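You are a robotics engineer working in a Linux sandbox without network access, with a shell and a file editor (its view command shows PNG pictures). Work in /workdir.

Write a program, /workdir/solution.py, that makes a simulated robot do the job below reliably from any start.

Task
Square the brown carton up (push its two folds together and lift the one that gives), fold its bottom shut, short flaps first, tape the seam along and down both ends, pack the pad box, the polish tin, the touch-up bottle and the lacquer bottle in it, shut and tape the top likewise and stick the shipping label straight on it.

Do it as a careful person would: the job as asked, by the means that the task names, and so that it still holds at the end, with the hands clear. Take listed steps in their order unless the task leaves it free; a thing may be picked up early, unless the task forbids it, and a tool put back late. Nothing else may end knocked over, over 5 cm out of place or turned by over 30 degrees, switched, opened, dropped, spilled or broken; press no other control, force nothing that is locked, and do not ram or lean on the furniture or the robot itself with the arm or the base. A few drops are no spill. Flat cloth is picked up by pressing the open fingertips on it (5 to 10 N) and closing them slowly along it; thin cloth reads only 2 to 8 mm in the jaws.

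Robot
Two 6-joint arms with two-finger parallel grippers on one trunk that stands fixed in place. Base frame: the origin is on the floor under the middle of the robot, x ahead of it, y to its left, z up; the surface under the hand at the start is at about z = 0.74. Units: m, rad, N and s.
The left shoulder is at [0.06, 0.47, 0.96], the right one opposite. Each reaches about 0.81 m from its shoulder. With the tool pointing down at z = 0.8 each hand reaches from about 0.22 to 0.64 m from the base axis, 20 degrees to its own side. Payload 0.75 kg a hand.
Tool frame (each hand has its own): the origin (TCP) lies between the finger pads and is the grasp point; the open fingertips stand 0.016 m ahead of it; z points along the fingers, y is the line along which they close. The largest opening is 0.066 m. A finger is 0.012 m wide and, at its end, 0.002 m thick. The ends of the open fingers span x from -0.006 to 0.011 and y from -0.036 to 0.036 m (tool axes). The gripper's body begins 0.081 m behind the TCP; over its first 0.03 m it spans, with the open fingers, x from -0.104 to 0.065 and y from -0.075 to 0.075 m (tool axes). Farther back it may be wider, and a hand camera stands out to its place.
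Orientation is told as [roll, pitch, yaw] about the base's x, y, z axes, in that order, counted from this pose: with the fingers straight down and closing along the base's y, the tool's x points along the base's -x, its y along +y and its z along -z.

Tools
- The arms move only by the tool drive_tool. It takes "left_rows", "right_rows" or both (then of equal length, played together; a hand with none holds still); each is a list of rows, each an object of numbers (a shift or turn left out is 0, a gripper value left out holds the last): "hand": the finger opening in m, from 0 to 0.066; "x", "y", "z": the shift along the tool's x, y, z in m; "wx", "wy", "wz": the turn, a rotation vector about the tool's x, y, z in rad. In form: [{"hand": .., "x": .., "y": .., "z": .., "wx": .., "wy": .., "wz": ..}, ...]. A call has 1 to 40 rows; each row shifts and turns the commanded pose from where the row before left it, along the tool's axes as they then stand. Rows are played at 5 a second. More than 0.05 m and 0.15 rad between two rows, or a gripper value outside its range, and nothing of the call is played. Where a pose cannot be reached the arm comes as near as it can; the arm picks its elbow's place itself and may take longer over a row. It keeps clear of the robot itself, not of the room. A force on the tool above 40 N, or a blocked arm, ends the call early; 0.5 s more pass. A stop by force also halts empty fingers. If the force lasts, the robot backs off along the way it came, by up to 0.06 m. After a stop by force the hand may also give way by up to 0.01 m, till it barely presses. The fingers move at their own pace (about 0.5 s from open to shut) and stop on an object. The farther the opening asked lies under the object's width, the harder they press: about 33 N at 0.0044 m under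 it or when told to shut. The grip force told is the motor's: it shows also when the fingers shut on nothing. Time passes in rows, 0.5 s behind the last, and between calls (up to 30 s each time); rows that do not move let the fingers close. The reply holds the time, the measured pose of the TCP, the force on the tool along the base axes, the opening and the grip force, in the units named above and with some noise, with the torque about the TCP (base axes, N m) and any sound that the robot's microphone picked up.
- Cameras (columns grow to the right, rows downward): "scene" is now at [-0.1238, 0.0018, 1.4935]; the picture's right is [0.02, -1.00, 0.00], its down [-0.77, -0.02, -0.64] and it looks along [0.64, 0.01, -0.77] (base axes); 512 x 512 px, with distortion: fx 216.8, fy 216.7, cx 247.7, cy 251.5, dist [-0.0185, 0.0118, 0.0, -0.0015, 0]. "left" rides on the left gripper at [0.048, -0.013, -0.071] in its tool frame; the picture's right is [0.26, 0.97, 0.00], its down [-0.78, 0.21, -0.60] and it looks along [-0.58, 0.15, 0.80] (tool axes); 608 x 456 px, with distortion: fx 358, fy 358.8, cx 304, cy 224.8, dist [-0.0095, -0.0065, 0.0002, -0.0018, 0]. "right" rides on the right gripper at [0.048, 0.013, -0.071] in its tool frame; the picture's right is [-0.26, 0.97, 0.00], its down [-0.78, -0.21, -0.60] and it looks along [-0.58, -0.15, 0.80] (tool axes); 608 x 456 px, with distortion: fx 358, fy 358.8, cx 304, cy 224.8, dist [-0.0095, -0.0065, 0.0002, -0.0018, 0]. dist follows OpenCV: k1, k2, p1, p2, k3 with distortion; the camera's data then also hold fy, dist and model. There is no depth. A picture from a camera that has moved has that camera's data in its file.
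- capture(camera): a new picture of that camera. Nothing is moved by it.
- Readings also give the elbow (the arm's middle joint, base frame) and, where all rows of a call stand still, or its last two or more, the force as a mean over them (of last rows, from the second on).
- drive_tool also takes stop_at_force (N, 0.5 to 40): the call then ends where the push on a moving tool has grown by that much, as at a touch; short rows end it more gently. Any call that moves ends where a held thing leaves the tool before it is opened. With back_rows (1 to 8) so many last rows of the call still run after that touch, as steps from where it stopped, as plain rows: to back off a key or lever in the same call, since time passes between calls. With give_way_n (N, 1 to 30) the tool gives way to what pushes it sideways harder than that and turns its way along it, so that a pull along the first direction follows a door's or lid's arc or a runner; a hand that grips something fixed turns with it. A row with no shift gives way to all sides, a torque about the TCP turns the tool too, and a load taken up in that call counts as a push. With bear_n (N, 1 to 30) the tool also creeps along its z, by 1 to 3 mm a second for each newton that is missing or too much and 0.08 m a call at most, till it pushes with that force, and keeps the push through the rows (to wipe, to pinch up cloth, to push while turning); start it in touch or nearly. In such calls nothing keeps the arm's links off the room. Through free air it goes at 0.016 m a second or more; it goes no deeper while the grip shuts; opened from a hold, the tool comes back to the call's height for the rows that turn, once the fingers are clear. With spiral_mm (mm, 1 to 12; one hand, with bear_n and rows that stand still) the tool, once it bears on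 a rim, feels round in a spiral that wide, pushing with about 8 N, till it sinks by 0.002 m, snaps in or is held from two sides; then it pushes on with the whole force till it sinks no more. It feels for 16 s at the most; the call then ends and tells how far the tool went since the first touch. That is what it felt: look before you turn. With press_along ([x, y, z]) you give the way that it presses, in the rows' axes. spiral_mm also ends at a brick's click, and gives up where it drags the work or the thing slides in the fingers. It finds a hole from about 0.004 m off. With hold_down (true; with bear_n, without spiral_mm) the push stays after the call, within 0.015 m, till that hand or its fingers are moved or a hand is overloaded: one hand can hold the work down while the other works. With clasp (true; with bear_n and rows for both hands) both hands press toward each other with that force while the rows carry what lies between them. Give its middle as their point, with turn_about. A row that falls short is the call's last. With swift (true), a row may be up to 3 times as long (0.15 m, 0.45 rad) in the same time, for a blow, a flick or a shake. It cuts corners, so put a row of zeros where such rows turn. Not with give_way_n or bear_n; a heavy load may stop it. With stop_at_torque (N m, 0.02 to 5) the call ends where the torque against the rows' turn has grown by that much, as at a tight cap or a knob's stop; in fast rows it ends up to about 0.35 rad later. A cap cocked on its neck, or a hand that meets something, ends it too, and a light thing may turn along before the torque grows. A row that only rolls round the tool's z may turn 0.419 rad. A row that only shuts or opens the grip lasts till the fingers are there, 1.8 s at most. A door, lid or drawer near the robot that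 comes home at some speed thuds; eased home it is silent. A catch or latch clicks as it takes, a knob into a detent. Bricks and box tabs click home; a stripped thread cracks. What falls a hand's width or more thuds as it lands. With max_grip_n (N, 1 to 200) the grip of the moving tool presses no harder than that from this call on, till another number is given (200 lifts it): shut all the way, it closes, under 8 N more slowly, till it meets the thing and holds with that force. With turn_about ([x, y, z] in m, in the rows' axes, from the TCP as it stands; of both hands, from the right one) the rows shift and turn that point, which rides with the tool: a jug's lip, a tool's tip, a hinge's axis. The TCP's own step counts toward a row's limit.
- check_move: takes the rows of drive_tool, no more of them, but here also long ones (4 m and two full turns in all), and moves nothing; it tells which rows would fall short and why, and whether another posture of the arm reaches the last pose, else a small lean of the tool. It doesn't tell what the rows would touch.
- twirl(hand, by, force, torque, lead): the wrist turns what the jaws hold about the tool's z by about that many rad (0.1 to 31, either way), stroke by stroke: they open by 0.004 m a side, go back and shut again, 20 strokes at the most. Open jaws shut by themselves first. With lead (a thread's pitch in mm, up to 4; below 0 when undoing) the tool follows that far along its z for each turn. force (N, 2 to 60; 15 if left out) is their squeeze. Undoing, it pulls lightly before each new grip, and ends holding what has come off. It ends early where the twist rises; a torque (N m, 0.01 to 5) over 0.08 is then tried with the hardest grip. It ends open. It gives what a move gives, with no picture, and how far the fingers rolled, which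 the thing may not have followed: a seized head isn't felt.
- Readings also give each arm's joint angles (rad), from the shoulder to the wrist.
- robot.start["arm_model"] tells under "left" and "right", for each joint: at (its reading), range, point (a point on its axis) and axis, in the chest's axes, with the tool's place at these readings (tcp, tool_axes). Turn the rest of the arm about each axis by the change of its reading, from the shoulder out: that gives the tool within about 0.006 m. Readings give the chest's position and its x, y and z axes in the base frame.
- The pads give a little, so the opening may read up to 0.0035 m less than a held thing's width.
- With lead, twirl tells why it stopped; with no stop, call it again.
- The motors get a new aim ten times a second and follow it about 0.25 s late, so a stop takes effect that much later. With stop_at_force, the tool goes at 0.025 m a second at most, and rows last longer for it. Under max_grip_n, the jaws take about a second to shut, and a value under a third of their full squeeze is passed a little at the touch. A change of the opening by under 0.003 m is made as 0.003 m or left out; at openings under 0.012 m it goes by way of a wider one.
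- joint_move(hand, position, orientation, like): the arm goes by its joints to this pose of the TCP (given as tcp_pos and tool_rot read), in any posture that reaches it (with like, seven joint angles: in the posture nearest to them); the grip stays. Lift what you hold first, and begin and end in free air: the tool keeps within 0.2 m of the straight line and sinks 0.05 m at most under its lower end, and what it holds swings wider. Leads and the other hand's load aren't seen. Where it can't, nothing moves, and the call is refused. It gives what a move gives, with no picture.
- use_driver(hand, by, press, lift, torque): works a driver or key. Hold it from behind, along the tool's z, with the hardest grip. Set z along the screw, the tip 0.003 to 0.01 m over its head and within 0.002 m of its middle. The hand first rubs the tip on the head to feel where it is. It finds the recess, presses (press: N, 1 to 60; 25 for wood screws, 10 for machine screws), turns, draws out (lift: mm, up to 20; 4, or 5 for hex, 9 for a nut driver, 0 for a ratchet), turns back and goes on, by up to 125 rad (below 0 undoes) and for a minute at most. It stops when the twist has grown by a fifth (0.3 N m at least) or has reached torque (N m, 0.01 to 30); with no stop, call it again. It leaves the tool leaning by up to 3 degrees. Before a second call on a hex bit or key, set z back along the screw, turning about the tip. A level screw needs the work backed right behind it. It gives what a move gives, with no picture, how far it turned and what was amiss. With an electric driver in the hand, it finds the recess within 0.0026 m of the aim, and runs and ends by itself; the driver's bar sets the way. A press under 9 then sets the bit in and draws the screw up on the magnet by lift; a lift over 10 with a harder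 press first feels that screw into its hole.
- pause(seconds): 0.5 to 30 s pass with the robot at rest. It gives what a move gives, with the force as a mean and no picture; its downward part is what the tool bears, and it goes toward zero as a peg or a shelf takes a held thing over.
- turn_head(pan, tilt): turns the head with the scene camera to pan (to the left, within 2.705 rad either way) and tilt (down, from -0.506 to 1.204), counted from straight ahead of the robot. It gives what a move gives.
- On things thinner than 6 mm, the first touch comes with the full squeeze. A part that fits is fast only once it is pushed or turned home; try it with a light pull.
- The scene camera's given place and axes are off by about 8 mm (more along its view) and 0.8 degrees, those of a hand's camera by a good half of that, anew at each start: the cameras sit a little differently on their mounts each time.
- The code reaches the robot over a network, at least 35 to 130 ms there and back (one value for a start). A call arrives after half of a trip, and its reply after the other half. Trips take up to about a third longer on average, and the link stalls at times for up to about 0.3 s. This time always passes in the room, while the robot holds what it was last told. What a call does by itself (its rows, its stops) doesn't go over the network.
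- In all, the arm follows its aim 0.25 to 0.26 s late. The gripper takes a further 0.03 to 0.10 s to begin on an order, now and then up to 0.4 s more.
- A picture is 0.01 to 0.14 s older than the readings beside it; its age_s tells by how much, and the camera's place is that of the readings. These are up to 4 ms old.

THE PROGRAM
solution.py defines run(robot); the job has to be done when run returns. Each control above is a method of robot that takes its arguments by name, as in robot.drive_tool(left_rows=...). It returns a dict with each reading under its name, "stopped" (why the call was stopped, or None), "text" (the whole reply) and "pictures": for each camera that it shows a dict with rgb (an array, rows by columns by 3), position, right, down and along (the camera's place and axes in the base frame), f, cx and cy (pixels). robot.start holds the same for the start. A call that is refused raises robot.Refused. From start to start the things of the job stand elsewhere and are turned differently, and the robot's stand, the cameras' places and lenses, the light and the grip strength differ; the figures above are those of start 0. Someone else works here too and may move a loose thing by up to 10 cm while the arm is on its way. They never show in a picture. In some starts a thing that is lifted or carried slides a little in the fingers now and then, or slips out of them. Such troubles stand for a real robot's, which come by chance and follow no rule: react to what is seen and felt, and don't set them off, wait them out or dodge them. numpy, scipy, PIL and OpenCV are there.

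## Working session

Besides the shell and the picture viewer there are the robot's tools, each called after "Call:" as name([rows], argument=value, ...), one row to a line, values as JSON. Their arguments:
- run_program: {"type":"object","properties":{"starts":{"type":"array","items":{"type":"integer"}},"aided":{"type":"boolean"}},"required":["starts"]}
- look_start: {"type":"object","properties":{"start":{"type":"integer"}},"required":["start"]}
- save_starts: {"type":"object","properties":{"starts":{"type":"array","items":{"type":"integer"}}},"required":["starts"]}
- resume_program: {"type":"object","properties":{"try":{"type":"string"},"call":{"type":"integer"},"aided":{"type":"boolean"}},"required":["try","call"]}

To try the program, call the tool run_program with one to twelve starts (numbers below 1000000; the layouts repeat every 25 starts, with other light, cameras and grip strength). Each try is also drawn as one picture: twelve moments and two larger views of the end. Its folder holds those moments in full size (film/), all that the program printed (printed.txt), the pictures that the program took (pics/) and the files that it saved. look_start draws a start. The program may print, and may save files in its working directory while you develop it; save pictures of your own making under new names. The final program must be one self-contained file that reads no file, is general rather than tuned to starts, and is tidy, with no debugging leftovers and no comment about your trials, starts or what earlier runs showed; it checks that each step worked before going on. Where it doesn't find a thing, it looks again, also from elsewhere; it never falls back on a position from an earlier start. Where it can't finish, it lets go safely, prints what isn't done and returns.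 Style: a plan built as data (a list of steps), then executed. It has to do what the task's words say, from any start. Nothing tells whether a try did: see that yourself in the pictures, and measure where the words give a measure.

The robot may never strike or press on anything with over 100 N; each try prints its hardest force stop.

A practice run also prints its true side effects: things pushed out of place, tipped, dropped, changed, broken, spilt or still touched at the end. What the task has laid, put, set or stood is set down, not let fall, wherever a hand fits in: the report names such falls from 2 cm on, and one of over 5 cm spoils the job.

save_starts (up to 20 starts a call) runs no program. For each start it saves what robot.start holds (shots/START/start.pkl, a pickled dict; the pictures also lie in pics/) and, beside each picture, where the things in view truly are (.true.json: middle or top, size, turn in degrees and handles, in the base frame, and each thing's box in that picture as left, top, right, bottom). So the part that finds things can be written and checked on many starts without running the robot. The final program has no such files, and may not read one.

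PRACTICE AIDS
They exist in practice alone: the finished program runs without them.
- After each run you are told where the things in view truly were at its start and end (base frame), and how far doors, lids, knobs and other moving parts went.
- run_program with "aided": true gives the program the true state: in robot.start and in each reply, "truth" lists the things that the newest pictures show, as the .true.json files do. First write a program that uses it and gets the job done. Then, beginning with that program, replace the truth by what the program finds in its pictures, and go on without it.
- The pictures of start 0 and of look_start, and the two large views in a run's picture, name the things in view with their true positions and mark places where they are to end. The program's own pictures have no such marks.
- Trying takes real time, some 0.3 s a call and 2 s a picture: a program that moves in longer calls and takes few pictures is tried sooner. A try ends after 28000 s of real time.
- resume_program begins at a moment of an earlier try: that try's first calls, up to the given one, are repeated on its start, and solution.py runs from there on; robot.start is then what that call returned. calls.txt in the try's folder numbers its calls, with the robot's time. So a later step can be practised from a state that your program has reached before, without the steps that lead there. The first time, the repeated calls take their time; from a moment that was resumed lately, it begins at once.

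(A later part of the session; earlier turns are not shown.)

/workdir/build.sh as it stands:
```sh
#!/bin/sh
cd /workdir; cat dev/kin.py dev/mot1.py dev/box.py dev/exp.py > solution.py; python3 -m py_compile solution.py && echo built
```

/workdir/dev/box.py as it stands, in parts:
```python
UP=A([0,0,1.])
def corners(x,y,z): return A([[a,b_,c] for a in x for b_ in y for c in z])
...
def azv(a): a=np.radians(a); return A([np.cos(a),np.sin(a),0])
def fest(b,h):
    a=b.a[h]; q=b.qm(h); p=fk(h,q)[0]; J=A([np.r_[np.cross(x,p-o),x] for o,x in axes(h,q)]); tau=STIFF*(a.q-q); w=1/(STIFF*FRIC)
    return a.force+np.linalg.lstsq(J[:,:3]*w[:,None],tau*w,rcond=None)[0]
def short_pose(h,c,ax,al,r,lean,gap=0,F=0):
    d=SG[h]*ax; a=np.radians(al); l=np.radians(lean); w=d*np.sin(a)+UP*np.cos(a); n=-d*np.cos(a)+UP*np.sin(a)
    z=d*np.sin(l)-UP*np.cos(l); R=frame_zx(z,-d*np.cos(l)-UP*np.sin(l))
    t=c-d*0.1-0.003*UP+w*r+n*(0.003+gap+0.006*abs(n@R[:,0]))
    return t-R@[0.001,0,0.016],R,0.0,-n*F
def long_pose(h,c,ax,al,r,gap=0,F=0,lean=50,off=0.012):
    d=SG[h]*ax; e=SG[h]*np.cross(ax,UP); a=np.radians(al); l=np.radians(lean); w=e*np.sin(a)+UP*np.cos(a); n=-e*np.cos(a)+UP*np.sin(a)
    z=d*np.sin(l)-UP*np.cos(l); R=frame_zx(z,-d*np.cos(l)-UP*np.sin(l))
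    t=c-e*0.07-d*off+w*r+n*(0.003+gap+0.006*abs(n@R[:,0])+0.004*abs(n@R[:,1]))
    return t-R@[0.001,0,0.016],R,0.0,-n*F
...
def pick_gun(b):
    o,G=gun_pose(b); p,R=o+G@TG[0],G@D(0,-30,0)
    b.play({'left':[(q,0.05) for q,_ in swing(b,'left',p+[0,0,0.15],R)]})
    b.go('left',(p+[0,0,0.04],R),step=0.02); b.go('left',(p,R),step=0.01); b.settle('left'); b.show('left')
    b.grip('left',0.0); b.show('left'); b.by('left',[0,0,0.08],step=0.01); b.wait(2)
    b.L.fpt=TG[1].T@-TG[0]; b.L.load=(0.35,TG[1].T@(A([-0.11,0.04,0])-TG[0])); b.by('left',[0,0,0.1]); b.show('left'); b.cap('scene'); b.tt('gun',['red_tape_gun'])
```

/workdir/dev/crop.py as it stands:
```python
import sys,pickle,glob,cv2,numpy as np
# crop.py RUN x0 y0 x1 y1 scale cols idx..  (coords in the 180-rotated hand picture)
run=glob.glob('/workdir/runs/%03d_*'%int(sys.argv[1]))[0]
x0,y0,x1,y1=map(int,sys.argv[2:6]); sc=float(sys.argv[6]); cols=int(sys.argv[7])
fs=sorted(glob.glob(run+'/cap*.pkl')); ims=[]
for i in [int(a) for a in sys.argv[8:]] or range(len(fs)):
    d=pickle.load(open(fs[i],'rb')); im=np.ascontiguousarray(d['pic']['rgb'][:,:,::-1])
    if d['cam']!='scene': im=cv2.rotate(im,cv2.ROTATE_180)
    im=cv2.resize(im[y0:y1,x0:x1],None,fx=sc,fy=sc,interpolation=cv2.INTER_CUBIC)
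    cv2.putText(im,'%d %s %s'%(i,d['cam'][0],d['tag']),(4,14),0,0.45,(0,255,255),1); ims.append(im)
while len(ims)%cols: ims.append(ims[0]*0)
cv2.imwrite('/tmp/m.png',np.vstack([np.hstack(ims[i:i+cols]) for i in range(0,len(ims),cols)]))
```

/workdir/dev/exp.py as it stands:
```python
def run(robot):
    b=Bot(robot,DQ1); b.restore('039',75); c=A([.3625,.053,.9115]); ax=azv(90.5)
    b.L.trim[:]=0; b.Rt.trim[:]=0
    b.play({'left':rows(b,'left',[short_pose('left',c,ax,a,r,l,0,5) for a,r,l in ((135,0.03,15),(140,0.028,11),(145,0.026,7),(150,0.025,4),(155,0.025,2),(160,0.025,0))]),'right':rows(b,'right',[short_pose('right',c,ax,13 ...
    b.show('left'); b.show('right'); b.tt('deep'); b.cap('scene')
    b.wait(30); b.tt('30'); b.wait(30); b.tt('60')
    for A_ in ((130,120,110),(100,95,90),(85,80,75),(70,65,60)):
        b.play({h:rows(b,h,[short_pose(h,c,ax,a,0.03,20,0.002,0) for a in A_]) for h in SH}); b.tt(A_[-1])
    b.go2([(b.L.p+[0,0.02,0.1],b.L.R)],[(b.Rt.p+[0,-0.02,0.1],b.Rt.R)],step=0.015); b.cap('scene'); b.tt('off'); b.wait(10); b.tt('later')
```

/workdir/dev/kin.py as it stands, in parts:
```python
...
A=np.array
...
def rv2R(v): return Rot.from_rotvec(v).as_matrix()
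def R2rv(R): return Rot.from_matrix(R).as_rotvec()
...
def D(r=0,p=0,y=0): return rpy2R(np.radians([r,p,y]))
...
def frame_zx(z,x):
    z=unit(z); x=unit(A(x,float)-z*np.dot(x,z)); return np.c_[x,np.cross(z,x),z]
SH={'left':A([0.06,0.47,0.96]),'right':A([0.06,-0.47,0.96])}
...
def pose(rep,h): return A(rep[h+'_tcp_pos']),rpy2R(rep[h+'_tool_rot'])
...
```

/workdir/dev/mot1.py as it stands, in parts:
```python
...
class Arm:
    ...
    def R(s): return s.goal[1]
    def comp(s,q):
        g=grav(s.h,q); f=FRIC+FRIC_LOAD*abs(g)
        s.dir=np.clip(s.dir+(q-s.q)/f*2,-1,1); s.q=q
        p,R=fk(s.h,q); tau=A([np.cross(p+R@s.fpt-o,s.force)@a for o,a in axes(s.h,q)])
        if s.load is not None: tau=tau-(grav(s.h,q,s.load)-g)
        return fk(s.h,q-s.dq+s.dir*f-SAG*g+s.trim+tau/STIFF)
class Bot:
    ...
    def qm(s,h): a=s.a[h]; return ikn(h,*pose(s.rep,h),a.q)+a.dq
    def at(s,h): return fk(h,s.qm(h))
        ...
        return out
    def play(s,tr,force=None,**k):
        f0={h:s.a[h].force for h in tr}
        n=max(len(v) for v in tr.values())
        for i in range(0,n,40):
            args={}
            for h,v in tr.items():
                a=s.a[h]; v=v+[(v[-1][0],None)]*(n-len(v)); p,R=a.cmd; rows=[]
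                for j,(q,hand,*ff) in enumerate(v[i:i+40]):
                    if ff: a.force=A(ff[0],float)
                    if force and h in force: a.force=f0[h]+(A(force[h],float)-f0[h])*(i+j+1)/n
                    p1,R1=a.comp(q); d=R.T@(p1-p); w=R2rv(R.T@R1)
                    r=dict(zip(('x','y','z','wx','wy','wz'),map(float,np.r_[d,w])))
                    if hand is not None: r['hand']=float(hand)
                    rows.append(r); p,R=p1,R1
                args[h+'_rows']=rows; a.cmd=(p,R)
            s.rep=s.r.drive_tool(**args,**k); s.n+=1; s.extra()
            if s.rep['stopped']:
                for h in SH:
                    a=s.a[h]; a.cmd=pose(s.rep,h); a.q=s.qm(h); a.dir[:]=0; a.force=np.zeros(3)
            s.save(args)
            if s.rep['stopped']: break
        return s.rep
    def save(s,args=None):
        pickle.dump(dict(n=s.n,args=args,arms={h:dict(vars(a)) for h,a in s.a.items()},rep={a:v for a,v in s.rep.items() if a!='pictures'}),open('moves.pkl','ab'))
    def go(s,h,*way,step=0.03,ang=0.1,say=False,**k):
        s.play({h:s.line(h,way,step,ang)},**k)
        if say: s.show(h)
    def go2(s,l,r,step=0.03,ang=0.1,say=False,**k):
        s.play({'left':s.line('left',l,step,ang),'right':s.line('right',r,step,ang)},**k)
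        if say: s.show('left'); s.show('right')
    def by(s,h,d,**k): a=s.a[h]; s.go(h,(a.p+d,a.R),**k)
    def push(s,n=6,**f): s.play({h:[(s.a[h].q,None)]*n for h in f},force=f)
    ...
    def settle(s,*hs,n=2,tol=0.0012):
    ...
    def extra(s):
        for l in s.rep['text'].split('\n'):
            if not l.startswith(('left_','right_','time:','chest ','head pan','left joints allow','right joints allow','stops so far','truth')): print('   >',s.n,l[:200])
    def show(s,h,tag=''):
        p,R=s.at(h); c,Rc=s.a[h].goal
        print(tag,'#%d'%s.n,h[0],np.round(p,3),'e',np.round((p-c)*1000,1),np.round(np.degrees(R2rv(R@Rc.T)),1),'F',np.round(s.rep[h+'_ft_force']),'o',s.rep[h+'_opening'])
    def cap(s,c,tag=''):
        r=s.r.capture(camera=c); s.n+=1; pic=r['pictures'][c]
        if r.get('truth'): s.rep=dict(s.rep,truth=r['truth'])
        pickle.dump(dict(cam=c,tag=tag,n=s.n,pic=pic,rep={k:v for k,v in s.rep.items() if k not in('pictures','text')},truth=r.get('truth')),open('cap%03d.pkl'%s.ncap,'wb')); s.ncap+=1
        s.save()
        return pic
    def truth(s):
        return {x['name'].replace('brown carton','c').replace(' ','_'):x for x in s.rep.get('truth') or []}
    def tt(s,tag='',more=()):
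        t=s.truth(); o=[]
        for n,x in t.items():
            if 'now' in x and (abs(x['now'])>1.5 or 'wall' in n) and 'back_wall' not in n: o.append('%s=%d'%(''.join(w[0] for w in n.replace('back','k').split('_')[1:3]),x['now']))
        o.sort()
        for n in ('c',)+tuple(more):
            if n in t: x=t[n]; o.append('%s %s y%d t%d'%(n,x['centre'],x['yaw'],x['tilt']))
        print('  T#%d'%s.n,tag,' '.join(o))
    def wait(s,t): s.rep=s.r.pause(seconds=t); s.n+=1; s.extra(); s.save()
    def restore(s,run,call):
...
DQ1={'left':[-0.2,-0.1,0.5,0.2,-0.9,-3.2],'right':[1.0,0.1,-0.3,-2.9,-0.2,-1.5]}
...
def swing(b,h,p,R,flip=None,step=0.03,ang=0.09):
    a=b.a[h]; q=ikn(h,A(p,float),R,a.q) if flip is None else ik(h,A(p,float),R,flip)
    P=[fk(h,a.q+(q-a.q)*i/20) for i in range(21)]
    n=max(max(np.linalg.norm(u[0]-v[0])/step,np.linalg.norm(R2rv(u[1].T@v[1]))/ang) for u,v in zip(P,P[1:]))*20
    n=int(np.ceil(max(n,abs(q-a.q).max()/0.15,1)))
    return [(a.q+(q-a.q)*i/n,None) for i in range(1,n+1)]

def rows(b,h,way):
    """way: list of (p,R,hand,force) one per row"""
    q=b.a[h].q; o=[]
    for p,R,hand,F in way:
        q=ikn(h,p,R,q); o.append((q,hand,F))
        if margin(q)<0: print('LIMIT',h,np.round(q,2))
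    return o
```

Call:
resume_program(try="039_start1", call=75, aided=true)

```text
start 1: the program crashed; ended at 311 s after 5 calls; force stops 0; side effects: parcel left bottom is still touched; parcel right bottom is still touched; parcel front bottom is still touched; picture: runs/040_start1/film.png
truly, at the start (base frame, m): brown carton middle [0.363, 0.145, 0.742], turned -90.0 degrees; pad box middle [0.604, 0.056, 0.754], turned 46.0 degrees; brown carton inside top [0.318, 0.145, 0.813], turned -90.0 degrees; polish tin middle [0.437, -0.235, 0.753], turned 12.0 degrees; touch-up bottle middle [0.598, -0.302, 0.777], turned -30.0 degrees; lacquer bottle middle [0.612, -0.198, 0.777], turned -174.0 degrees; shipping label middle [0.576, 0.24, 0.815], turned -90.0 degrees; brown carton back wall middle [0.363, 0.005, 0.751], turned to 178.0 degrees (shut 90.0, open 0.0); brown carton back bottom flap middle [0.277, 0.005, 0.751], turned to 0.0 degrees (shut 90.0, open 0.0); brown carton left bottom flap middle [0.28, 0.175, 0.748], turned to 0.0 degrees (shut 90.0, open 0.0); brown carton back top flap middle [0.449, 0.005, 0.751], turned to 0.0 degrees (shut 90.0, open 0.0); brown carton left wall middle [0.363, 0.175, 0.748], turned to 2.0 degrees (shut 90.0, open 0.0); brown carton front bottom flap middle [0.277, 0.145, 0.742], turned to 0.0 degrees (shut 90.0, open 0.0); brown carton left top flap middle [0.445, 0.175, 0.748], turned to 0.0 degrees (shut 90.0, open 0.0); brown carton front top flap middle [0.449, 0.145, 0.742], turned to 0.0 degrees (shut 90.0, open 0.0); red tape gun middle [0.406, 0.384, 0.769], turned 2.0 degrees
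truly, at the end (base frame, m): brown carton middle [0.29, 0.058, 0.861], turned -90.0 degrees; pad box middle [0.604, 0.056, 0.754], turned 46.0 degrees; brown carton inside top [0.361, 0.058, 0.906], turned -90.0 degrees; polish tin middle [0.437, -0.235, 0.753], turned 12.0 degrees; touch-up bottle middle [0.598, -0.302, 0.777], turned -30.0 degrees; lacquer bottle middle [0.612, -0.198, 0.777], turned -174.0 degrees; shipping label middle [0.576, 0.24, 0.815], turned -90.0 degrees; brown carton right bottom flap middle [0.362, -0.018, 0.888], turned to 124.6 degrees (shut 90.0, open 0.0); brown carton left bottom flap middle [0.361, 0.134, 0.88], turned to 141.3 degrees (shut 90.0, open 0.0); brown carton left wall middle [0.362, 0.157, 0.861], turned to 87.4 degrees (shut 90.0, open 0.0); brown carton right wall middle [0.361, -0.047, 0.861], turned to 87.4 degrees (shut 90.0, open 0.0); brown carton back bottom flap middle [0.432, 0.051, 0.948], turned to 1.1 degrees (shut 90.0, open 0.0); brown carton front bottom flap middle [0.29, 0.058, 0.948], turned to 0.8 degrees (shut 90.0, open 0.0); brown carton back wall middle [0.433, 0.051, 0.861], turned to 92.6 degrees (shut 90.0, open 0.0); brown carton left top flap middle [0.362, 0.157, 0.779], turned to 0.0 degrees (shut 90.0, open 0.0); brown carton right top flap middle [0.361, -0.047, 0.779], turned to -0.0 degrees (shut 90.0, open 0.0)
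truly, parts that move: brown carton back wall turns from 90 (shut) to 0 (open) degrees: 178 at the start, 91.5 to 178 on the way, 92.6 at the end; brown carton back bottom flap turns from 90 (shut) to 0 (open) degrees: 0 at the start, 0 to 1.1 on the way, 1.1 at the end; brown carton left bottom flap turns from 90 (shut) to 0 (open) degrees: 0 at the start, 0 to 141.4 on the way, 141.3 at the end; brown carton back top flap turns from 90 (shut) to 0 (open) degrees: 0 at the start, 0 to 0 on the way, 0 at the end; brown carton left wall turns from 90 (shut) to 0 (open) degrees: 2 at the start, 2 to 88.5 on the way, 87.4 at the end; brown carton front bottom flap turns from 90 (shut) to 0 (open) degrees: 0 at the start, 0 to 0.8 on the way, 0.8 at the end; brown carton left top flap turns from 90 (shut) to 0 (open) degrees: 0 at the start, 0 to 0 on the way, 0 at the end; brown carton front top flap turns from 90 (shut) to 0 (open) degrees: 0 at the start, 0 to 0 on the way, 0 at the end
 #76 l [0.364 0.135 0.909] e [ 2.7 -0.   5. ] [-0.4 -0.3 -0.5] F [-6.  4.  8.] o 0.0
 #76 r [ 0.367 -0.027  0.913] e [ 4.  -1.6  4.4] [ 0.5 -0.5 -0.1] F [11. 14.  2.] o 0.0
  T#76 deep lb=141 lw=87 rb=132 rw=87 c [0.29, 0.058, 0.861] y-90 t90
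  T#78 30 lb=141 lw=87 rb=128 rw=87 c [0.29, 0.058, 0.861] y-90 t90
  T#79 60 lb=141 lw=87 rb=124 rw=87 c [0.29, 0.058, 0.861] y-90 t90
Traceback (most recent call last):
  File "solution.py", line 236, in run
    b.play({h:rows(b,h,[short_pose(h,c,ax,a,0.03,20,0.002,0) for a in A_]) for h in SH}); b.tt(A_[-1])
    ~~~~~~^^^^^^^^^^^^^^^^^^^^^^^^^^^^^^^^^^^^^^^^^^^^^^^^^^^^^^^^^^^^^^^^^^^^^^^^^^^^^^
  File "solution.py", line 109, in play
    s.rep=s.r.drive_tool(**args,**k); s.n+=1; s.extra()
          ~~~~~~~~~~~~~~^^^^^^^^^^^^
Refused: row 1 steps farther than a row can; nothing moved
```

```bash
cd /workdir; python3 - <<'EOF'
s=open('dev/mot1.py').read()
old=s[s.index("    def play(s,tr,force=None,**k):"):s.index("    def save(s,args=None):")]
new='''    def play(s,tr,force=None,**k):
        n=max(len(v) for v in tr.values()); cmds={}
        for h,v in tr.items():
            a=s.a[h]; f0=a.force; cmds[h]=[(*a.cmd,None)]
            for j,(q,hand,*ff) in enumerate(v+[(v[-1][0],None)]*(n-len(v))):
                if ff: a.force=A(ff[0],float)
                if force and h in force: a.force=f0+(A(force[h],float)-f0)*(j+1)/n
                a.cmd=a.comp(q); cmds[h].append((*a.cmd,hand))
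        out={h:[] for h in tr}
        for j in range(n):
            m=int(max(max(np.linalg.norm(c[j+1][0]-c[j][0])/0.048,np.linalg.norm(R2rv(c[j][1].T@c[j+1][1]))/0.145) for c in cmds.values()))+1
            for h,c in cmds.items():
                (p,R,_),(p1,R1,hand)=c[j:j+2]; w=R2rv(R.T@R1)/m
                for i in range(m):
                    r=dict(zip(('x','y','z','wx','wy','wz'),map(float,np.r_[(R@rv2R(w*i)).T@(p1-p)/m,w])))
                    if hand is not None: r['hand']=float(hand)
                    out[h].append(r)
        n=len(out[h])
        for i in range(0,n,40):
            args={h+'_rows':v[i:i+40] for h,v in out.items()}
            s.rep=s.r.drive_tool(**args,**k); s.n+=1; s.extra()
            if s.rep['stopped']:
                for h in SH:
                    a=s.a[h]; a.cmd=pose(s.rep,h); a.q=s.qm(h); a.dir[:]=0; a.force=np.zeros(3); a.trim[:]=0
            s.save(args)
            if s.rep['stopped']: break
        return s.rep
'''
open('dev/mot1.py','w').write(s.replace(old,new))
s=open('dev/exp.py').read().split('\n')
open('dev/exp.py','w').write('\n'.join([s[0],s[1].replace("'039',75","'040',79")]+s[6:]))
EOF
./build.sh; cat dev/exp.py
```

```text
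built
def run(robot):
    b=Bot(robot,DQ1); b.restore('040',79); c=A([.3625,.053,.9115]); ax=azv(90.5)
    for A_ in ((130,120,110),(100,95,90),(85,80,75),(70,65,60)):
        b.play({h:rows(b,h,[short_pose(h,c,ax,a,0.03,20,0.002,0) for a in A_]) for h in SH}); b.tt(A_[-1])
    b.go2([(b.L.p+[0,0.02,0.1],b.L.R)],[(b.Rt.p+[0,-0.02,0.1],b.Rt.R)],step=0.015); b.cap('scene'); b.tt('off'); b.wait(10); b.tt('later')
```

Call:
resume_program(try="040_start1", call=79, aided=true)

```text
start 1: the program ran to its end; ended at 329 s after 7 calls; force stops 0; side effects: none; picture: runs/041_start1/film.png
truly, at the start (base frame, m): brown carton middle [0.363, 0.145, 0.742], turned -90.0 degrees; pad box middle [0.604, 0.056, 0.754], turned 46.0 degrees; brown carton inside top [0.318, 0.145, 0.813], turned -90.0 degrees; polish tin middle [0.437, -0.235, 0.753], turned 12.0 degrees; touch-up bottle middle [0.598, -0.302, 0.777], turned -30.0 degrees; lacquer bottle middle [0.612, -0.198, 0.777], turned -174.0 degrees; shipping label middle [0.576, 0.24, 0.815], turned -90.0 degrees; brown carton back wall middle [0.363, 0.005, 0.751], turned to 178.0 degrees (shut 90.0, open 0.0); brown carton back bottom flap middle [0.277, 0.005, 0.751], turned to 0.0 degrees (shut 90.0, open 0.0); brown carton left bottom flap middle [0.28, 0.175, 0.748], turned to 0.0 degrees (shut 90.0, open 0.0); brown carton back top flap middle [0.449, 0.005, 0.751], turned to 0.0 degrees (shut 90.0, open 0.0); brown carton left wall middle [0.363, 0.175, 0.748], turned to 2.0 degrees (shut 90.0, open 0.0); brown carton front bottom flap middle [0.277, 0.145, 0.742], turned to 0.0 degrees (shut 90.0, open 0.0); brown carton left top flap middle [0.445, 0.175, 0.748], turned to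 0.0 degrees (shut 90.0, open 0.0); brown carton front top flap middle [0.449, 0.145, 0.742], turned to 0.0 degrees (shut 90.0, open 0.0); red tape gun middle [0.406, 0.384, 0.769], turned 2.0 degrees
truly, at the end (base frame, m): brown carton middle [0.288, 0.057, 0.861], turned -91.0 degrees; pad box middle [0.604, 0.056, 0.754], turned 46.0 degrees; brown carton inside top [0.36, 0.056, 0.906], turned -91.0 degrees; polish tin middle [0.437, -0.235, 0.753], turned 12.0 degrees; touch-up bottle middle [0.598, -0.302, 0.777], turned -30.0 degrees; lacquer bottle middle [0.612, -0.198, 0.777], turned -174.0 degrees; shipping label middle [0.576, 0.24, 0.815], turned -90.0 degrees; brown carton right bottom flap middle [0.36, -0.014, 0.909], turned to 88.4 degrees (shut 90.0, open 0.0); brown carton left bottom flap middle [0.36, 0.119, 0.911], turned to 85.6 degrees (shut 90.0, open 0.0); brown carton back bottom flap middle [0.431, 0.047, 0.948], turned to 1.1 degrees (shut 90.0, open 0.0); brown carton front bottom flap middle [0.288, 0.057, 0.948], turned to -0.6 degrees (shut 90.0, open 0.0); brown carton right wall middle [0.358, -0.05, 0.861], turned to 87.2 degrees (shut 90.0, open 0.0); brown carton left wall middle [0.362, 0.154, 0.861], turned to 87.2 degrees (shut 90.0, open 0.0); brown carton back wall middle [0.431, 0.047, 0.861], turned to 92.8 degrees (shut 90.0, open 0.0); brown carton right top flap middle [0.357, -0.05, 0.779], turned to -0.0 degrees (shut 90.0, open 0.0); brown carton left top flap middle [0.362, 0.154, 0.779], turned to 0.0 degrees (shut 90.0, open 0.0)
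truly, parts that move: brown carton back wall turns from 90 (shut) to 0 (open) degrees: 178 at the start, 91.5 to 178 on the way, 92.8 at the end; brown carton back bottom flap turns from 90 (shut) to 0 (open) degrees: 0 at the start, 0 to 1.1 on the way, 1.1 at the end; brown carton left bottom flap turns from 90 (shut) to 0 (open) degrees: 0 at the start, 0 to 141.4 on the way, 85.6 at the end; brown carton back top flap turns from 90 (shut) to 0 (open) degrees: 0 at the start, 0 to 0 on the way, 0 at the end; brown carton left wall turns from 90 (shut) to 0 (open) degrees: 2 at the start, 2 to 88.5 on the way, 87.2 at the end; brown carton front bottom flap turns from 90 (shut) to 0 (open) degrees: 0 at the start, -0.6 to 0.8 on the way, -0.6 at the end; brown carton left top flap turns from 90 (shut) to 0 (open) degrees: 0 at the start, 0 to 0 on the way, 0 at the end; brown carton front top flap turns from 90 (shut) to 0 (open) degrees: 0 at the start, 0 to 0 on the way, 0 at the end
  T#80 110 lb=100 lw=87 rb=106 rw=87 c [0.288, 0.058, 0.861] y-91 t90
  T#81 90 lb=85 lw=87 rb=88 rw=87 c [0.288, 0.057, 0.861] y-91 t90
  T#82 75 lb=85 lw=87 rb=88 rw=87 c [0.288, 0.057, 0.861] y-91 t90
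  T#83 60 lb=85 lw=87 rb=88 rw=87 c [0.288, 0.057, 0.861] y-91 t90
  T#85 off lb=85 lw=87 rb=88 rw=87 c [0.288, 0.057, 0.861] y-91 t90
  T#86 later lb=85 lw=87 rb=88 rw=87 c [0.288, 0.057, 0.861] y-91 t90
```

```bash
cd /workdir
cat > dev/exp.py <<'EOF'
def run(robot):
    b=Bot(robot,DQ1); b.restore('032',46); h='right'
    for R,o,tag in ((D(0,-30,90),0.0,'t30'),(D(0,-50,90),0.0,'t50'),(D(40,0,0),0.0,'roll40'),(D(0,-10,90),0.066,'t10open'),(D(0,-30,90),0.066,'t30open')):
        c=b.truth()['c']['centre']; low=max(((R@v)[2]*-1) for v in corners((-.005,.007),(-.002,.002),(.016,)))
        p=A([c[0]-0.012,c[1]-0.09,0.886+low]); p[:2]-=(R@[0,0,0.016])[:2]
        b.by(h,[0,0,0.03]); b.play({h:[(q,o) for q,_ in swing(b,h,p+[0,0,0.03],R)]}); b.go(h,(p+[0,0,0.002],R),(p,R),step=0.008); b.push(right=[0,0,-5]); b.show(h,tag); b.tt()
        for i in range(2):
            b.by(h,[0.014,0,0],step=0.004); b.show(h); print(np.round(fest(b,h),1)); b.tt()
        b.go(h,(b.at(h)[0],R),force=dict(right=[0,0,0]),step=0.004); b.cap('scene')
EOF
./build.sh
```

```text
built
```

Call:
resume_program(try="032_start1", call=46, aided=true)

```text
start 1: the program ran to its end; ended at 247 s after 40 calls; force stops 0; side effects: parcel back bottom is still touched; picture: runs/042_start1/film.png
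truly, at the start (base frame, m): brown carton middle [0.363, 0.145, 0.742], turned -90.0 degrees; pad box middle [0.604, 0.056, 0.754], turned 46.0 degrees; brown carton inside top [0.318, 0.145, 0.813], turned -90.0 degrees; polish tin middle [0.437, -0.235, 0.753], turned 12.0 degrees; touch-up bottle middle [0.598, -0.302, 0.777], turned -30.0 degrees; lacquer bottle middle [0.612, -0.198, 0.777], turned -174.0 degrees; shipping label middle [0.576, 0.24, 0.815], turned -90.0 degrees; brown carton back wall middle [0.363, 0.005, 0.751], turned to 178.0 degrees (shut 90.0, open 0.0); brown carton back bottom flap middle [0.277, 0.005, 0.751], turned to 0.0 degrees (shut 90.0, open 0.0); brown carton left bottom flap middle [0.28, 0.175, 0.748], turned to 0.0 degrees (shut 90.0, open 0.0); brown carton back top flap middle [0.449, 0.005, 0.751], turned to 0.0 degrees (shut 90.0, open 0.0); brown carton left wall middle [0.363, 0.175, 0.748], turned to 2.0 degrees (shut 90.0, open 0.0); brown carton front bottom flap middle [0.277, 0.145, 0.742], turned to 0.0 degrees (shut 90.0, open 0.0); brown carton left top flap middle [0.445, 0.175, 0.748], turned to 0.0 degrees (shut 90.0, open 0.0); brown carton front top flap middle [0.449, 0.145, 0.742], turned to 0.0 degrees (shut 90.0, open 0.0); red tape gun middle [0.406, 0.384, 0.769], turned 2.0 degrees
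truly, at the end (base frame, m): brown carton middle [0.405, 0.088, 0.742], turned -78.0 degrees; pad box middle [0.604, 0.056, 0.754], turned 46.0 degrees; brown carton inside top [0.361, 0.079, 0.813], turned -78.0 degrees; polish tin middle [0.437, -0.235, 0.753], turned 12.0 degrees; touch-up bottle middle [0.598, -0.302, 0.777], turned -30.0 degrees; lacquer bottle middle [0.612, -0.198, 0.777], turned -174.0 degrees; shipping label middle [0.576, 0.24, 0.815], turned -90.0 degrees; brown carton right wall middle [0.424, -0.004, 0.813], turned to 96.6 degrees (shut 90.0, open 0.0); brown carton back wall middle [0.402, 0.104, 0.884], turned to 83.4 degrees (shut 90.0, open 0.0); brown carton right bottom flap middle [0.343, -0.02, 0.813], turned to -0.0 degrees (shut 90.0, open 0.0); brown carton back bottom flap middle [0.317, 0.087, 0.883], turned to 2.8 degrees (shut 90.0, open 0.0); brown carton right top flap middle [0.504, 0.013, 0.813], turned to -0.0 degrees (shut 90.0, open 0.0); brown carton back top flap middle [0.486, 0.121, 0.884], turned to 0.0 degrees (shut 90.0, open 0.0); brown carton front bottom flap middle [0.32, 0.071, 0.742], turned to 0.3 degrees (shut 90.0, open 0.0); brown carton left wall middle [0.383, 0.196, 0.813], turned to 96.6 degrees (shut 90.0, open 0.0); brown carton left bottom flap middle [0.302, 0.18, 0.813], turned to 0.0 degrees (shut 90.0, open 0.0)
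truly, parts that move: brown carton back wall turns from 90 (shut) to 0 (open) degrees: 178 at the start, 83.4 to 178 on the way, 83.4 at the end; brown carton back bottom flap turns from 90 (shut) to 0 (open) degrees: 0 at the start, 0 to 2.8 on the way, 2.8 at the end; brown carton left bottom flap turns from 90 (shut) to 0 (open) degrees: 0 at the start, 0 to 0 on the way, 0 at the end; brown carton back top flap turns from 90 (shut) to 0 (open) degrees: 0 at the start, 0 to 0 on the way, 0 at the end; brown carton left wall turns from 90 (shut) to 0 (open) degrees: 2 at the start, 2 to 96.6 on the way, 96.6 at the end; brown carton front bottom flap turns from 90 (shut) to 0 (open) degrees: 0 at the start, 0 to 0.3 on the way, 0.3 at the end; brown carton left top flap turns from 90 (shut) to 0 (open) degrees: 0 at the start, 0 to 0 on the way, 0 at the end; brown carton front top flap turns from 90 (shut) to 0 (open) degrees: 0 at the start, 0 to 0 on the way, 0 at the end
t30 #50 r [ 0.344 -0.002  0.907] e [1.2 2.8 4. ] [ 0.9 -0.4 -0. ] F [ 2.  3. 11.] o 0.0
  T#50  lw=92 rw=92 c [0.355, 0.093, 0.742] y-89 t0
 #51 r [0.345 0.002 0.907] e [-11.9   7.3   3.6] [0.4 0.2 1.1] F [-11.  -8.   7.] o 0.0
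[ 3.4 -0.1 -9.1]
  T#51  lw=93 rw=93 c [0.356, 0.093, 0.742] y-89 t0
 #52 r [0.358 0.004 0.907] e [-13.    9.5   3.6] [0.4 0.3 1.3] F [-11.  -8.   8.] o 0.0
[ 3.7 -0.4 -7.1]
  T#52  lw=95 rw=95 c [0.363, 0.091, 0.742] y-86 t0
t50 #58 r [ 0.355 -0.011  0.906] e [3.  1.8 4.4] [ 0.7 -0.  -0.5] F [-2.  0. 10.] o 0.0
  T#58  lw=91 rw=91 c [0.364, 0.09, 0.742] y-86 t0
 #59 r [ 0.367 -0.01   0.906] e [1.2 2.2 4.6] [ 0.4 -0.3 -0.1] F [-8. -6. 10.] o 0.0
[ 0.4  0.2 -6.1]
  T#59  lw=91 rw=91 c [0.364, 0.09, 0.742] y-86 t0
 #60 r [ 0.382 -0.01   0.906] e [1.8 2.3 4.4] [ 0.3 -0.3 -0.1] F [-8. -6.  8.] o 0.0
[ 0.3  0.3 -4.9]
  T#60  lw=91 rw=91 c [0.364, 0.09, 0.742] y-86 t0
roll40 #66 r [ 0.353 -0.006  0.902] e [0.8 3.9 2.1] [ 0.7 -0.1 -0.2] F [7. 7. 8.] o 0.0
  T#66  lw=92 rw=92 c [0.364, 0.09, 0.742] y-86 t0
 #67 r [ 0.355 -0.003  0.902] e [-11.2   7.3   2.1] [0.3 0.2 1.2] F [-11.  -8.   7.] o 0.0
[ 2.  -2.3 -6.8]
  T#67  lw=93 rw=93 c [0.365, 0.09, 0.742] y-85 t0
 #68 r [ 0.37  -0.003  0.902] e [-10.3   6.8   2.1] [0.1 0.2 1.2] F [-11.  -8.   7.] o 0.0
[ 2.9 -0.4 -5.9]
  T#68  lw=93 rw=93 c [0.377, 0.089, 0.742] y-83 t0
t10open #74 r [ 0.367 -0.001  0.906] e [0.9 2.7 2.8] [ 0.7 -0.1 -0.1] F [ 3.  5. 11.] o 0.0658
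  T#74  kb=1 lw=92 rw=92 c [0.378, 0.089, 0.742] y-83 t0
 #75 r [0.371 0.003 0.906] e [-9.5  7.1  2.6] [0.1 0.3 1.1] F [-14. -13.   5.] o 0.0655
[ 3.9  1.7 -5.3]
  T#75  kb=1 lw=94 rw=94 c [0.379, 0.089, 0.742] y-82 t0
 #76 r [0.383 0.003 0.906] e [-10.7   7.3   2.7] [-0.1  0.3  1.5] F [-14. -15.   4.] o 0.0655
[ 5.   2.8 -5.2]
  T#76  kb=1 lw=94 rw=94 c [0.39, 0.089, 0.742] y-81 t0
t30open #82 r [ 0.381 -0.006  0.906] e [0.5 2.9 3.1] [ 0.9  0.5 -0.9] F [-2. -2.  9.] o 0.0658
  T#82  kb=2 lw=92 rw=92 c [0.392, 0.089, 0.742] y-81 t0
 #83 r [ 0.383 -0.001  0.906] e [-10.7   8.3   2.6] [0.4 1.  0.4] F [-12.  -8.   6.] o 0.066
[ 3.2  0.2 -7.9]
  T#83  kb=2 lw=94 rw=94 c [0.393, 0.089, 0.742] y-81 t0
 #84 r [ 0.396 -0.001  0.905] e [-11.6   8.2   2.1] [0.2 1.  0.5] F [-13. -10.   6.] o 0.066
[ 4.   1.1 -7.2]
  T#84  kb=2 lw=95 rw=95 c [0.404, 0.088, 0.742] y-79 t0
```

```bash
cd /workdir
python3 - <<'EOF'
s=open('/workdir/dev/box.py').read()
s=s.replace("def long_pose(h,c,ax,al,r,gap=0,F=0,lean=50,off=0.012):","def long_pose(h,c,ax,al,r,gap=0,F=0,lean=45,off=0.0):")
s=s.replace("""    z=d*np.sin(l)-UP*np.cos(l); R=frame_zx(z,-d*np.cos(l)-UP*np.sin(l))
    t=c-e*0.07""","""    z=d*np.sin(l)-UP*np.cos(l); R=frame_zx(z,-d*np.cos(l)-UP*np.sin(l)); R=rv2R(np.cross(-UP,e)*np.radians(np.interp(al,[0,90],[30,15])))@R
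    t=c-e*0.07""")
open('/workdir/dev/box.py','w').write(s)
EOF
cat > dev/exp.py <<'EOF'
def run(robot):
    b=Bot(robot,DQ1); b.restore('041',86); c=A([.3595,.052,.9115]); ax=azv(89)
    def both(way): b.play({h:rows(b,h,[long_pose(h,c,ax,*w) for w in way]) for h in SH})
    pre={h:long_pose(h,c+0.06*UP,ax,0,0.055,0.02) for h in SH}
    b.go2([pre['left'][:2]],[pre['right'][:2]]); b.go2([long_pose('left',c,ax,0,0.055,0.02)[:2]],[long_pose('right',c,ax,0,0.055,0.02)[:2]],step=0.02); b.cap('scene'); b.tt('ready')
    both([(0,0.055,0.008),(0,0.055,0)])
    for a0,a1 in ((5,15),(20,30),(35,45),(50,65),(70,90)):
        both([(a,np.interp(a,[45,90],[0.055,0.045]),0,min(a/12,3.5)) for a in range(a0,a1+1,5)]); b.show('left'); b.show('right'); b.cap('scene'); b.tt(a1)
    b.wait(10); b.tt('held')
    both([(a,0.045,g,0) for a,g in ((85,0.001),(80,0.002),(70,0.004),(60,0.006),(50,0.008),(45,0.02),(45,0.05))]); b.cap('scene'); b.tt('off')
    b.go2([(b.L.p+[0,0.1,0.06],b.L.R)],[(b.Rt.p+[0,-0.1,0.06],b.Rt.R)])
    pick_gun(b)
EOF
./build.sh
```

```text
built
```

Call:
resume_program(try="041_start1", call=86, aided=true)

```text
start 1: the program crashed; ended at 356 s after 18 calls; force stops 0; side effects: none; picture: runs/043_start1/film.png
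truly, at the start (base frame, m): brown carton middle [0.363, 0.145, 0.742], turned -90.0 degrees; pad box middle [0.604, 0.056, 0.754], turned 46.0 degrees; brown carton inside top [0.318, 0.145, 0.813], turned -90.0 degrees; polish tin middle [0.437, -0.235, 0.753], turned 12.0 degrees; touch-up bottle middle [0.598, -0.302, 0.777], turned -30.0 degrees; lacquer bottle middle [0.612, -0.198, 0.777], turned -174.0 degrees; shipping label middle [0.576, 0.24, 0.815], turned -90.0 degrees; brown carton back wall middle [0.363, 0.005, 0.751], turned to 178.0 degrees (shut 90.0, open 0.0); brown carton back bottom flap middle [0.277, 0.005, 0.751], turned to 0.0 degrees (shut 90.0, open 0.0); brown carton left bottom flap middle [0.28, 0.175, 0.748], turned to 0.0 degrees (shut 90.0, open 0.0); brown carton back top flap middle [0.449, 0.005, 0.751], turned to 0.0 degrees (shut 90.0, open 0.0); brown carton left wall middle [0.363, 0.175, 0.748], turned to 2.0 degrees (shut 90.0, open 0.0); brown carton front bottom flap middle [0.277, 0.145, 0.742], turned to 0.0 degrees (shut 90.0, open 0.0); brown carton left top flap middle [0.445, 0.175, 0.748], turned to 0.0 degrees (shut 90.0, open 0.0); brown carton front top flap middle [0.449, 0.145, 0.742], turned to 0.0 degrees (shut 90.0, open 0.0); red tape gun middle [0.406, 0.384, 0.769], turned 2.0 degrees
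truly, at the end (base frame, m): brown carton middle [0.332, 0.054, 0.861], turned -88.0 degrees; polish tin middle [0.437, -0.235, 0.753], turned 12.0 degrees; shipping label middle [0.576, 0.24, 0.815], turned -90.0 degrees; brown carton left bottom flap middle [0.402, 0.122, 0.911], turned to 85.5 degrees (shut 90.0, open 0.0); brown carton back bottom flap middle [0.455, 0.056, 0.941], turned to 36.5 degrees (shut 90.0, open 0.0); brown carton front bottom flap middle [0.346, 0.055, 0.945], turned to 21.7 degrees (shut 90.0, open 0.0); brown carton left wall middle [0.401, 0.158, 0.861], turned to 89.2 degrees (shut 90.0, open 0.0); brown carton right bottom flap middle [0.407, -0.011, 0.911], turned to 86.2 degrees (shut 90.0, open 0.0); brown carton back wall middle [0.476, 0.057, 0.861], turned to 90.8 degrees (shut 90.0, open 0.0); brown carton left top flap middle [0.401, 0.157, 0.779], turned to 0.0 degrees (shut 90.0, open 0.0); brown carton back top flap middle [0.473, 0.057, 0.775], turned to 4.6 degrees (shut 90.0, open 0.0); brown carton front top flap middle [0.332, 0.054, 0.775], turned to -0.7 degrees (shut 90.0, open 0.0); label feeder middle [0.614, 0.24, 0.777], turned -90.0 degrees; red tape gun middle [0.406, 0.384, 0.769], turned 2.0 degrees; carton leaflet middle [0.817, 0.06, 0.873], turned -90.0 degrees
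truly, parts that move: brown carton back wall turns from 90 (shut) to 0 (open) degrees: 178 at the start, 90.4 to 178 on the way, 90.8 at the end; brown carton back bottom flap turns from 90 (shut) to 0 (open) degrees: 0 at the start, 0 to 71.9 on the way, 36.5 at the end; brown carton left bottom flap turns from 90 (shut) to 0 (open) degrees: 0 at the start, 0 to 141.3 on the way, 85.5 at the end; brown carton back top flap turns from 90 (shut) to 0 (open) degrees: 0 at the start, 0 to 9.1 on the way, 4.6 at the end; brown carton left wall turns from 90 (shut) to 0 (open) degrees: 2 at the start, 2 to 89.6 on the way, 89.2 at the end; brown carton front bottom flap turns from 90 (shut) to 0 (open) degrees: 0 at the start, -0.6 to 47.2 on the way, 21.7 at the end; brown carton left top flap turns from 90 (shut) to 0 (open) degrees: 0 at the start, 0 to 0 on the way, 0 at the end; brown carton front top flap turns from 90 (shut) to 0 (open) degrees: 0 at the start, -2.7 to 0.6 on the way, -0.7 at the end
  T#89 ready lb=85 lw=87 rb=88 rw=87 c [0.288, 0.057, 0.861] y-91 t90
 #91 l [0.436 0.066 0.98 ] e [6.2 4.6 2.5] [-0.3 -0.4  0.8] F [19. -9. -0.] o 0.0
 #91 r [0.281 0.043 0.976] e [-8.   0.5 -2. ] [-0.3 -0.1  0.6] F [ -9. -12.   0.] o 0.0
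  T#92 15 fb=7 kb=7 lb=85 lw=87 rb=85 rw=87 c [0.286, 0.058, 0.861] y-90 t90
 #93 l [0.427 0.071 0.979] e [12.3  9.2  4.7] [-0.2 -0.9  1.5] F [21. -8.  2.] o 0.0
 #93 r [0.288 0.049 0.974] e [-16.5   6.3  -0.2] [0.2 0.3 1.8] F [-12. -12.   2.] o 0.0
  T#94 30 fb=13 kb=15 lb=85 lw=87 rb=86 rw=87 c [0.286, 0.063, 0.861] y-90 t90
 #95 l [0.413 0.072 0.973] e [11.8  9.7  5.9] [-0.3 -0.7  1.6] F [18. -5.  3.] o 0.0
 #95 r [0.3   0.05  0.969] e [-17.5   8.4   1.6] [0.6 0.2 1.8] F [-13. -10.   5.] o 0.0
  T#96 45 fb=27 kb=32 lb=86 lw=88 rb=86 rw=88 c [0.288, 0.062, 0.861] y-90 t90
 #97 l [0.397 0.064 0.958] e [6.2 2.  6.9] [-0.5 -0.8  0.8] F [15. -7.  3.] o 0.0
 #97 r [0.31  0.051 0.956] e [-18.2   9.4   4.6] [ 0.4 -0.1  2. ] F [-11.  -6.   6.] o 0.0
  T#98 65 fb=47 ft=-2 kb=57 kt=3 lb=87 lw=88 rb=88 rw=88 c [0.291, 0.062, 0.861] y-91 t90
 #99 l [0.389 0.063 0.935] e [0.9 0.8 3.9] [-0.3 -0.5  0.1] F [10. -7.  0.] o 0.0
 #99 r [0.322 0.046 0.931] e [-9.2  3.7 -0.2] [-0.  -0.   0.9] F [-8. -7.  6.] o 0.0
  T#100 90 fb=21 ft=-2 kb=71 kt=8 lb=88 lw=89 rb=88 rw=89 c [0.327, 0.057, 0.861] y-89 t90
  T#101 held fb=21 ft=-2 kb=69 kt=9 lb=88 lw=89 rb=88 rw=89 c [0.328, 0.057, 0.861] y-89 t90
  T#103 off fb=21 kb=36 kt=4 lb=85 lw=89 rb=86 rw=89 c [0.332, 0.054, 0.861] y-88 t90
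Traceback (most recent call last):
  File "solution.py", line 245, in run
    pick_gun(b)
    ~~~~~~~~^^^
  File "solution.py", line 229, in pick_gun
    o,G=gun_pose(b); p,R=o+G@TG[0],G@D(0,-30,0)
        ~~~~~~~~^^^
  File "solution.py", line 176, in gun_pose
    g=b.truth()['red_tape_gun']; R=Rz(np.radians(g['yaw'])); return A(g['centre'])-R@[-.1415,.0505,0],R
      ~~~~~~~~~^^^^^^^^^^^^^^^^
KeyError: 'red_tape_gun'
```

```bash
cd /workdir
sed -i "s/    o,G=gun_pose(b); p,R=o+G@TG\[0\]/    G=Rz(np.radians(2)); o=A([0.406,0.384,0.769])-G@[-.1415,.0505,0]; p,R=o+G@TG[0]/" dev/box.py
cat > dev/exp.py <<'EOF'
def run(robot):
    b=Bot(robot,DQ1); b.restore('043',89); c=A([.3595,.052,.9115]); ax=azv(89)
    def both(way): b.play({h:rows(b,h,[long_pose(h,c,ax,*w) for w in way]) for h in SH})
    both([(0,0.055,0.008),(0,0.055,0)])
    for a0,a1 in ((5,15),(20,30),(35,45),(50,60),(65,75),(80,90)):
        both([(a,np.interp(a,[45,90],[0.055,0.05]),0,min(a/3,6)) for a in range(a0,a1+1,5)]); b.show('left'); b.show('right')
        if a1<90: b.settle('left','right',n=1,tol=0.003)
        b.cap('scene'); b.tt(a1)
    b.wait(10); b.tt('held'); print(b.L.trim,b.Rt.trim);  b.L.trim[:]=0; b.Rt.trim[:]=0
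    both([(a,0.05,g,f) for a,g,f in ((85,0.001,4),(80,0.002,3),(70,0.004,2),(60,0.006,0),(50,0.008,0),(45,0.02,0),(45,0.05,0))]); b.cap('scene'); b.tt('off')
    b.go2([(b.L.p+[0,0.1,0.06],b.L.R)],[(b.Rt.p+[0,-0.1,0.06],b.Rt.R)])
    pick_gun(b)
EOF
./build.sh
```

```text
built
```

Call:
resume_program(try="043_start1", call=89, aided=true)

```text
start 1: the program ran to its end; ended at 382 s after 32 calls; force stops 0; side effects: parcel gun is still touched; picture: runs/044_start1/film.png
truly, at the start (base frame, m): brown carton middle [0.363, 0.145, 0.742], turned -90.0 degrees; pad box middle [0.604, 0.056, 0.754], turned 46.0 degrees; brown carton inside top [0.318, 0.145, 0.813], turned -90.0 degrees; polish tin middle [0.437, -0.235, 0.753], turned 12.0 degrees; touch-up bottle middle [0.598, -0.302, 0.777], turned -30.0 degrees; lacquer bottle middle [0.612, -0.198, 0.777], turned -174.0 degrees; shipping label middle [0.576, 0.24, 0.815], turned -90.0 degrees; brown carton back wall middle [0.363, 0.005, 0.751], turned to 178.0 degrees (shut 90.0, open 0.0); brown carton back bottom flap middle [0.277, 0.005, 0.751], turned to 0.0 degrees (shut 90.0, open 0.0); brown carton left bottom flap middle [0.28, 0.175, 0.748], turned to 0.0 degrees (shut 90.0, open 0.0); brown carton back top flap middle [0.449, 0.005, 0.751], turned to 0.0 degrees (shut 90.0, open 0.0); brown carton left wall middle [0.363, 0.175, 0.748], turned to 2.0 degrees (shut 90.0, open 0.0); brown carton front bottom flap middle [0.277, 0.145, 0.742], turned to 0.0 degrees (shut 90.0, open 0.0); brown carton left top flap middle [0.445, 0.175, 0.748], turned to 0.0 degrees (shut 90.0, open 0.0); brown carton front top flap middle [0.449, 0.145, 0.742], turned to 0.0 degrees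 (shut 90.0, open 0.0); red tape gun middle [0.406, 0.384, 0.769], turned 2.0 degrees
truly, at the end (base frame, m): brown carton middle [0.343, 0.043, 0.861], turned -84.0 degrees; pad box middle [0.604, 0.056, 0.754], turned 46.0 degrees; brown carton inside top [0.415, 0.05, 0.906], turned -84.0 degrees; polish tin middle [0.437, -0.235, 0.753], turned 12.0 degrees; lacquer bottle middle [0.612, -0.198, 0.777], turned -174.0 degrees; shipping label middle [0.576, 0.24, 0.815], turned -90.0 degrees; red tape gun middle [0.406, 0.383, 0.938], turned 3.0 degrees; brown carton front bottom flap middle [0.349, 0.044, 0.947], turned to 8.5 degrees (shut 90.0, open 0.0); brown carton right bottom flap middle [0.422, -0.016, 0.912], turned to 84.2 degrees (shut 90.0, open 0.0); brown carton left wall middle [0.405, 0.151, 0.861], turned to 89.4 degrees (shut 90.0, open 0.0); brown carton right wall middle [0.425, -0.052, 0.861], turned to 89.4 degrees (shut 90.0, open 0.0); brown carton back bottom flap middle [0.471, 0.055, 0.944], turned to 26.0 degrees (shut 90.0, open 0.0); brown carton left bottom flap middle [0.408, 0.116, 0.911], turned to 85.5 degrees (shut 90.0, open 0.0); brown carton front top flap middle [0.344, 0.043, 0.775], turned to 1.6 degrees (shut 90.0, open 0.0); brown carton back wall middle [0.487, 0.056, 0.861], turned to 90.6 degrees (shut 90.0, open 0.0); brown carton right top flap middle [0.425, -0.052, 0.779], turned to -0.0 degrees (shut 90.0, open 0.0)
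truly, parts that move: brown carton back wall turns from 90 (shut) to 0 (open) degrees: 178 at the start, 89.9 to 178 on the way, 90.6 at the end; brown carton back bottom flap turns from 90 (shut) to 0 (open) degrees: 0 at the start, 0 to 48.2 on the way, 26 at the end; brown carton left bottom flap turns from 90 (shut) to 0 (open) degrees: 0 at the start, 0 to 86.7 on the way, 85.5 at the end; brown carton back top flap turns from 90 (shut) to 0 (open) degrees: 0 at the start, 0 to 9.6 on the way, 0.8 at the end; brown carton left wall turns from 90 (shut) to 0 (open) degrees: 2 at the start, 2 to 90.1 on the way, 89.4 at the end; brown carton front bottom flap turns from 90 (shut) to 0 (open) degrees: 0 at the start, -0.6 to 23 on the way, 8.5 at the end; brown carton left top flap turns from 90 (shut) to 0 (open) degrees: 0 at the start, 0 to 0 on the way, 0 at the end; brown carton front top flap turns from 90 (shut) to 0 (open) degrees: 0 at the start, 0 to 2.1 on the way, 1.6 at the end
 #91 l [0.432 0.064 0.979] e [2.2 2.6 1.6] [ 0.  -0.4  0.3] F [22. -8.  0.] o 0.0
 #91 r [0.285 0.042 0.975] e [-4.3 -1.1 -2.3] [-0.2 -0.1  0.2] F [-11. -12.   0.] o 0.0
  T#93 15 fb=12 kb=14 lb=85 lw=87 rb=86 rw=87 c [0.287, 0.058, 0.861] y-91 t90
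 #94 l [0.42  0.067 0.973] e [ 4.9  4.9 -1.2] [ 0.2 -0.3  0.4] F [22. -8.  0.] o 0.0
 #94 r [0.297 0.046 0.973] e [-7.4  3.9 -1. ] [-0.1  0.5  0.9] F [-14. -11.   2.] o 0.0
  T#96 30 fb=7 kb=18 lb=85 lw=89 rb=84 rw=89 c [0.341, 0.049, 0.861] y-87 t90
 #97 l [0.382 0.049 0.966] e [-18.9 -12.4  -1.9] [ 0.2  0.7 -2.7] F [ 14. -10.  -0.] o 0.0
 #97 r [0.339 0.029 0.966] e [ 21.5 -12.9  -1.9] [-0.3 -0.5 -2.3] F [-8. -9. -0.] o 0.0
  T#99 45 fb=7 kb=19 lb=85 lw=88 rb=84 rw=88 c [0.343, 0.048, 0.861] y-86 t90
 #100 l [0.393 0.063 0.956] e [ 1.8  1.4 -0.2] [ 0.  -0.3  0.3] F [13. -8.  2.] o 0.0
 #100 r [0.326 0.043 0.954] e [-1.4  0.9 -2.6] [0.  0.2 0.6] F [ -7. -10.   0.] o 0.0
  T#102 60 fb=7 kb=22 lb=85 lw=89 rb=84 rw=89 c [0.342, 0.049, 0.862] y-86 t90
 #103 l [0.391 0.063 0.951] e [5.2 0.7 7. ] [-0.8 -1.4  0.4] F [10. -7.  5.] o 0.0
 #103 r [0.329 0.044 0.943] e [-5.1  1.9 -0.7] [-0.2  0.2  0.4] F [ -8. -10.   1.] o 0.0
  T#105 75 fb=7 kb=44 kt=7 lb=86 lw=90 rb=86 rw=90 c [0.353, 0.047, 0.865] y-86 t92
 #106 l [0.386 0.063 0.932] e [3.3 1.2 0.7] [-0.2  0.5  1. ] F [ 7. -6. 11.] o 0.0
 #106 r [0.33  0.046 0.931] e [-5.7  3.8  0. ] [0.1 0.2 0.8] F [ -8. -10.   1.] o 0.0
  T#107 90 fb=9 ft=1 kb=48 kt=9 lb=86 lw=90 rb=86 rw=90 c [0.353, 0.047, 0.861] y-86 t90
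  T#108 held fb=9 ft=2 kb=48 kt=9 lb=86 lw=90 rb=86 rw=90 c [0.353, 0.047, 0.862] y-86 t90
[-0.01573225  0.01162499  0.00115664  0.00493038 -0.0022743   0.01828969] [ 0.01216426 -0.00326618 -0.01795836 -0.00501157  0.00071518  0.01219771]
  T#110 off fb=8 ft=1 kb=26 lb=85 lw=89 rb=84 rw=89 c [0.343, 0.043, 0.861] y-84 t90
 #116 l [0.363 0.364 0.766] e [1.6 0.3 0.1] [-0.3 -0.2 -0.1] F [-1. -0.  5.] o 0.0497
 #117 l [0.362 0.365 0.766] e [ 1.3  1.1 -0. ] [-0.2 -0.2  0.3] F [-2.  2.  2.] o 0.0218
 #120 l [0.361 0.365 0.941] e [ 0.   1.2 -5.2] [ 0.6 -0.   1. ] F [  4.  -1. -12.] o 0.0218
  T#121 gun fb=8 ft=1 kb=26 lb=85 lw=89 rb=84 rw=89 c [0.343, 0.043, 0.861] y-84 t90 red_tape_gun [0.406, 0.383, 0.938] y3 t9
```

```bash
cd /workdir; python3 dev/crop.py 044 170 150 320 300 2.2 3 0 1 2 3 4 5; ls runs/044_start1/film
```

```text
00_318s.png
01_333s.png
02_336s.png
03_339s.png
04_341s.png
05_343s.png
06_346s.png
07_347s.png
08_360s.png
09_380s.png
10_382s.png
11_382s.png
```

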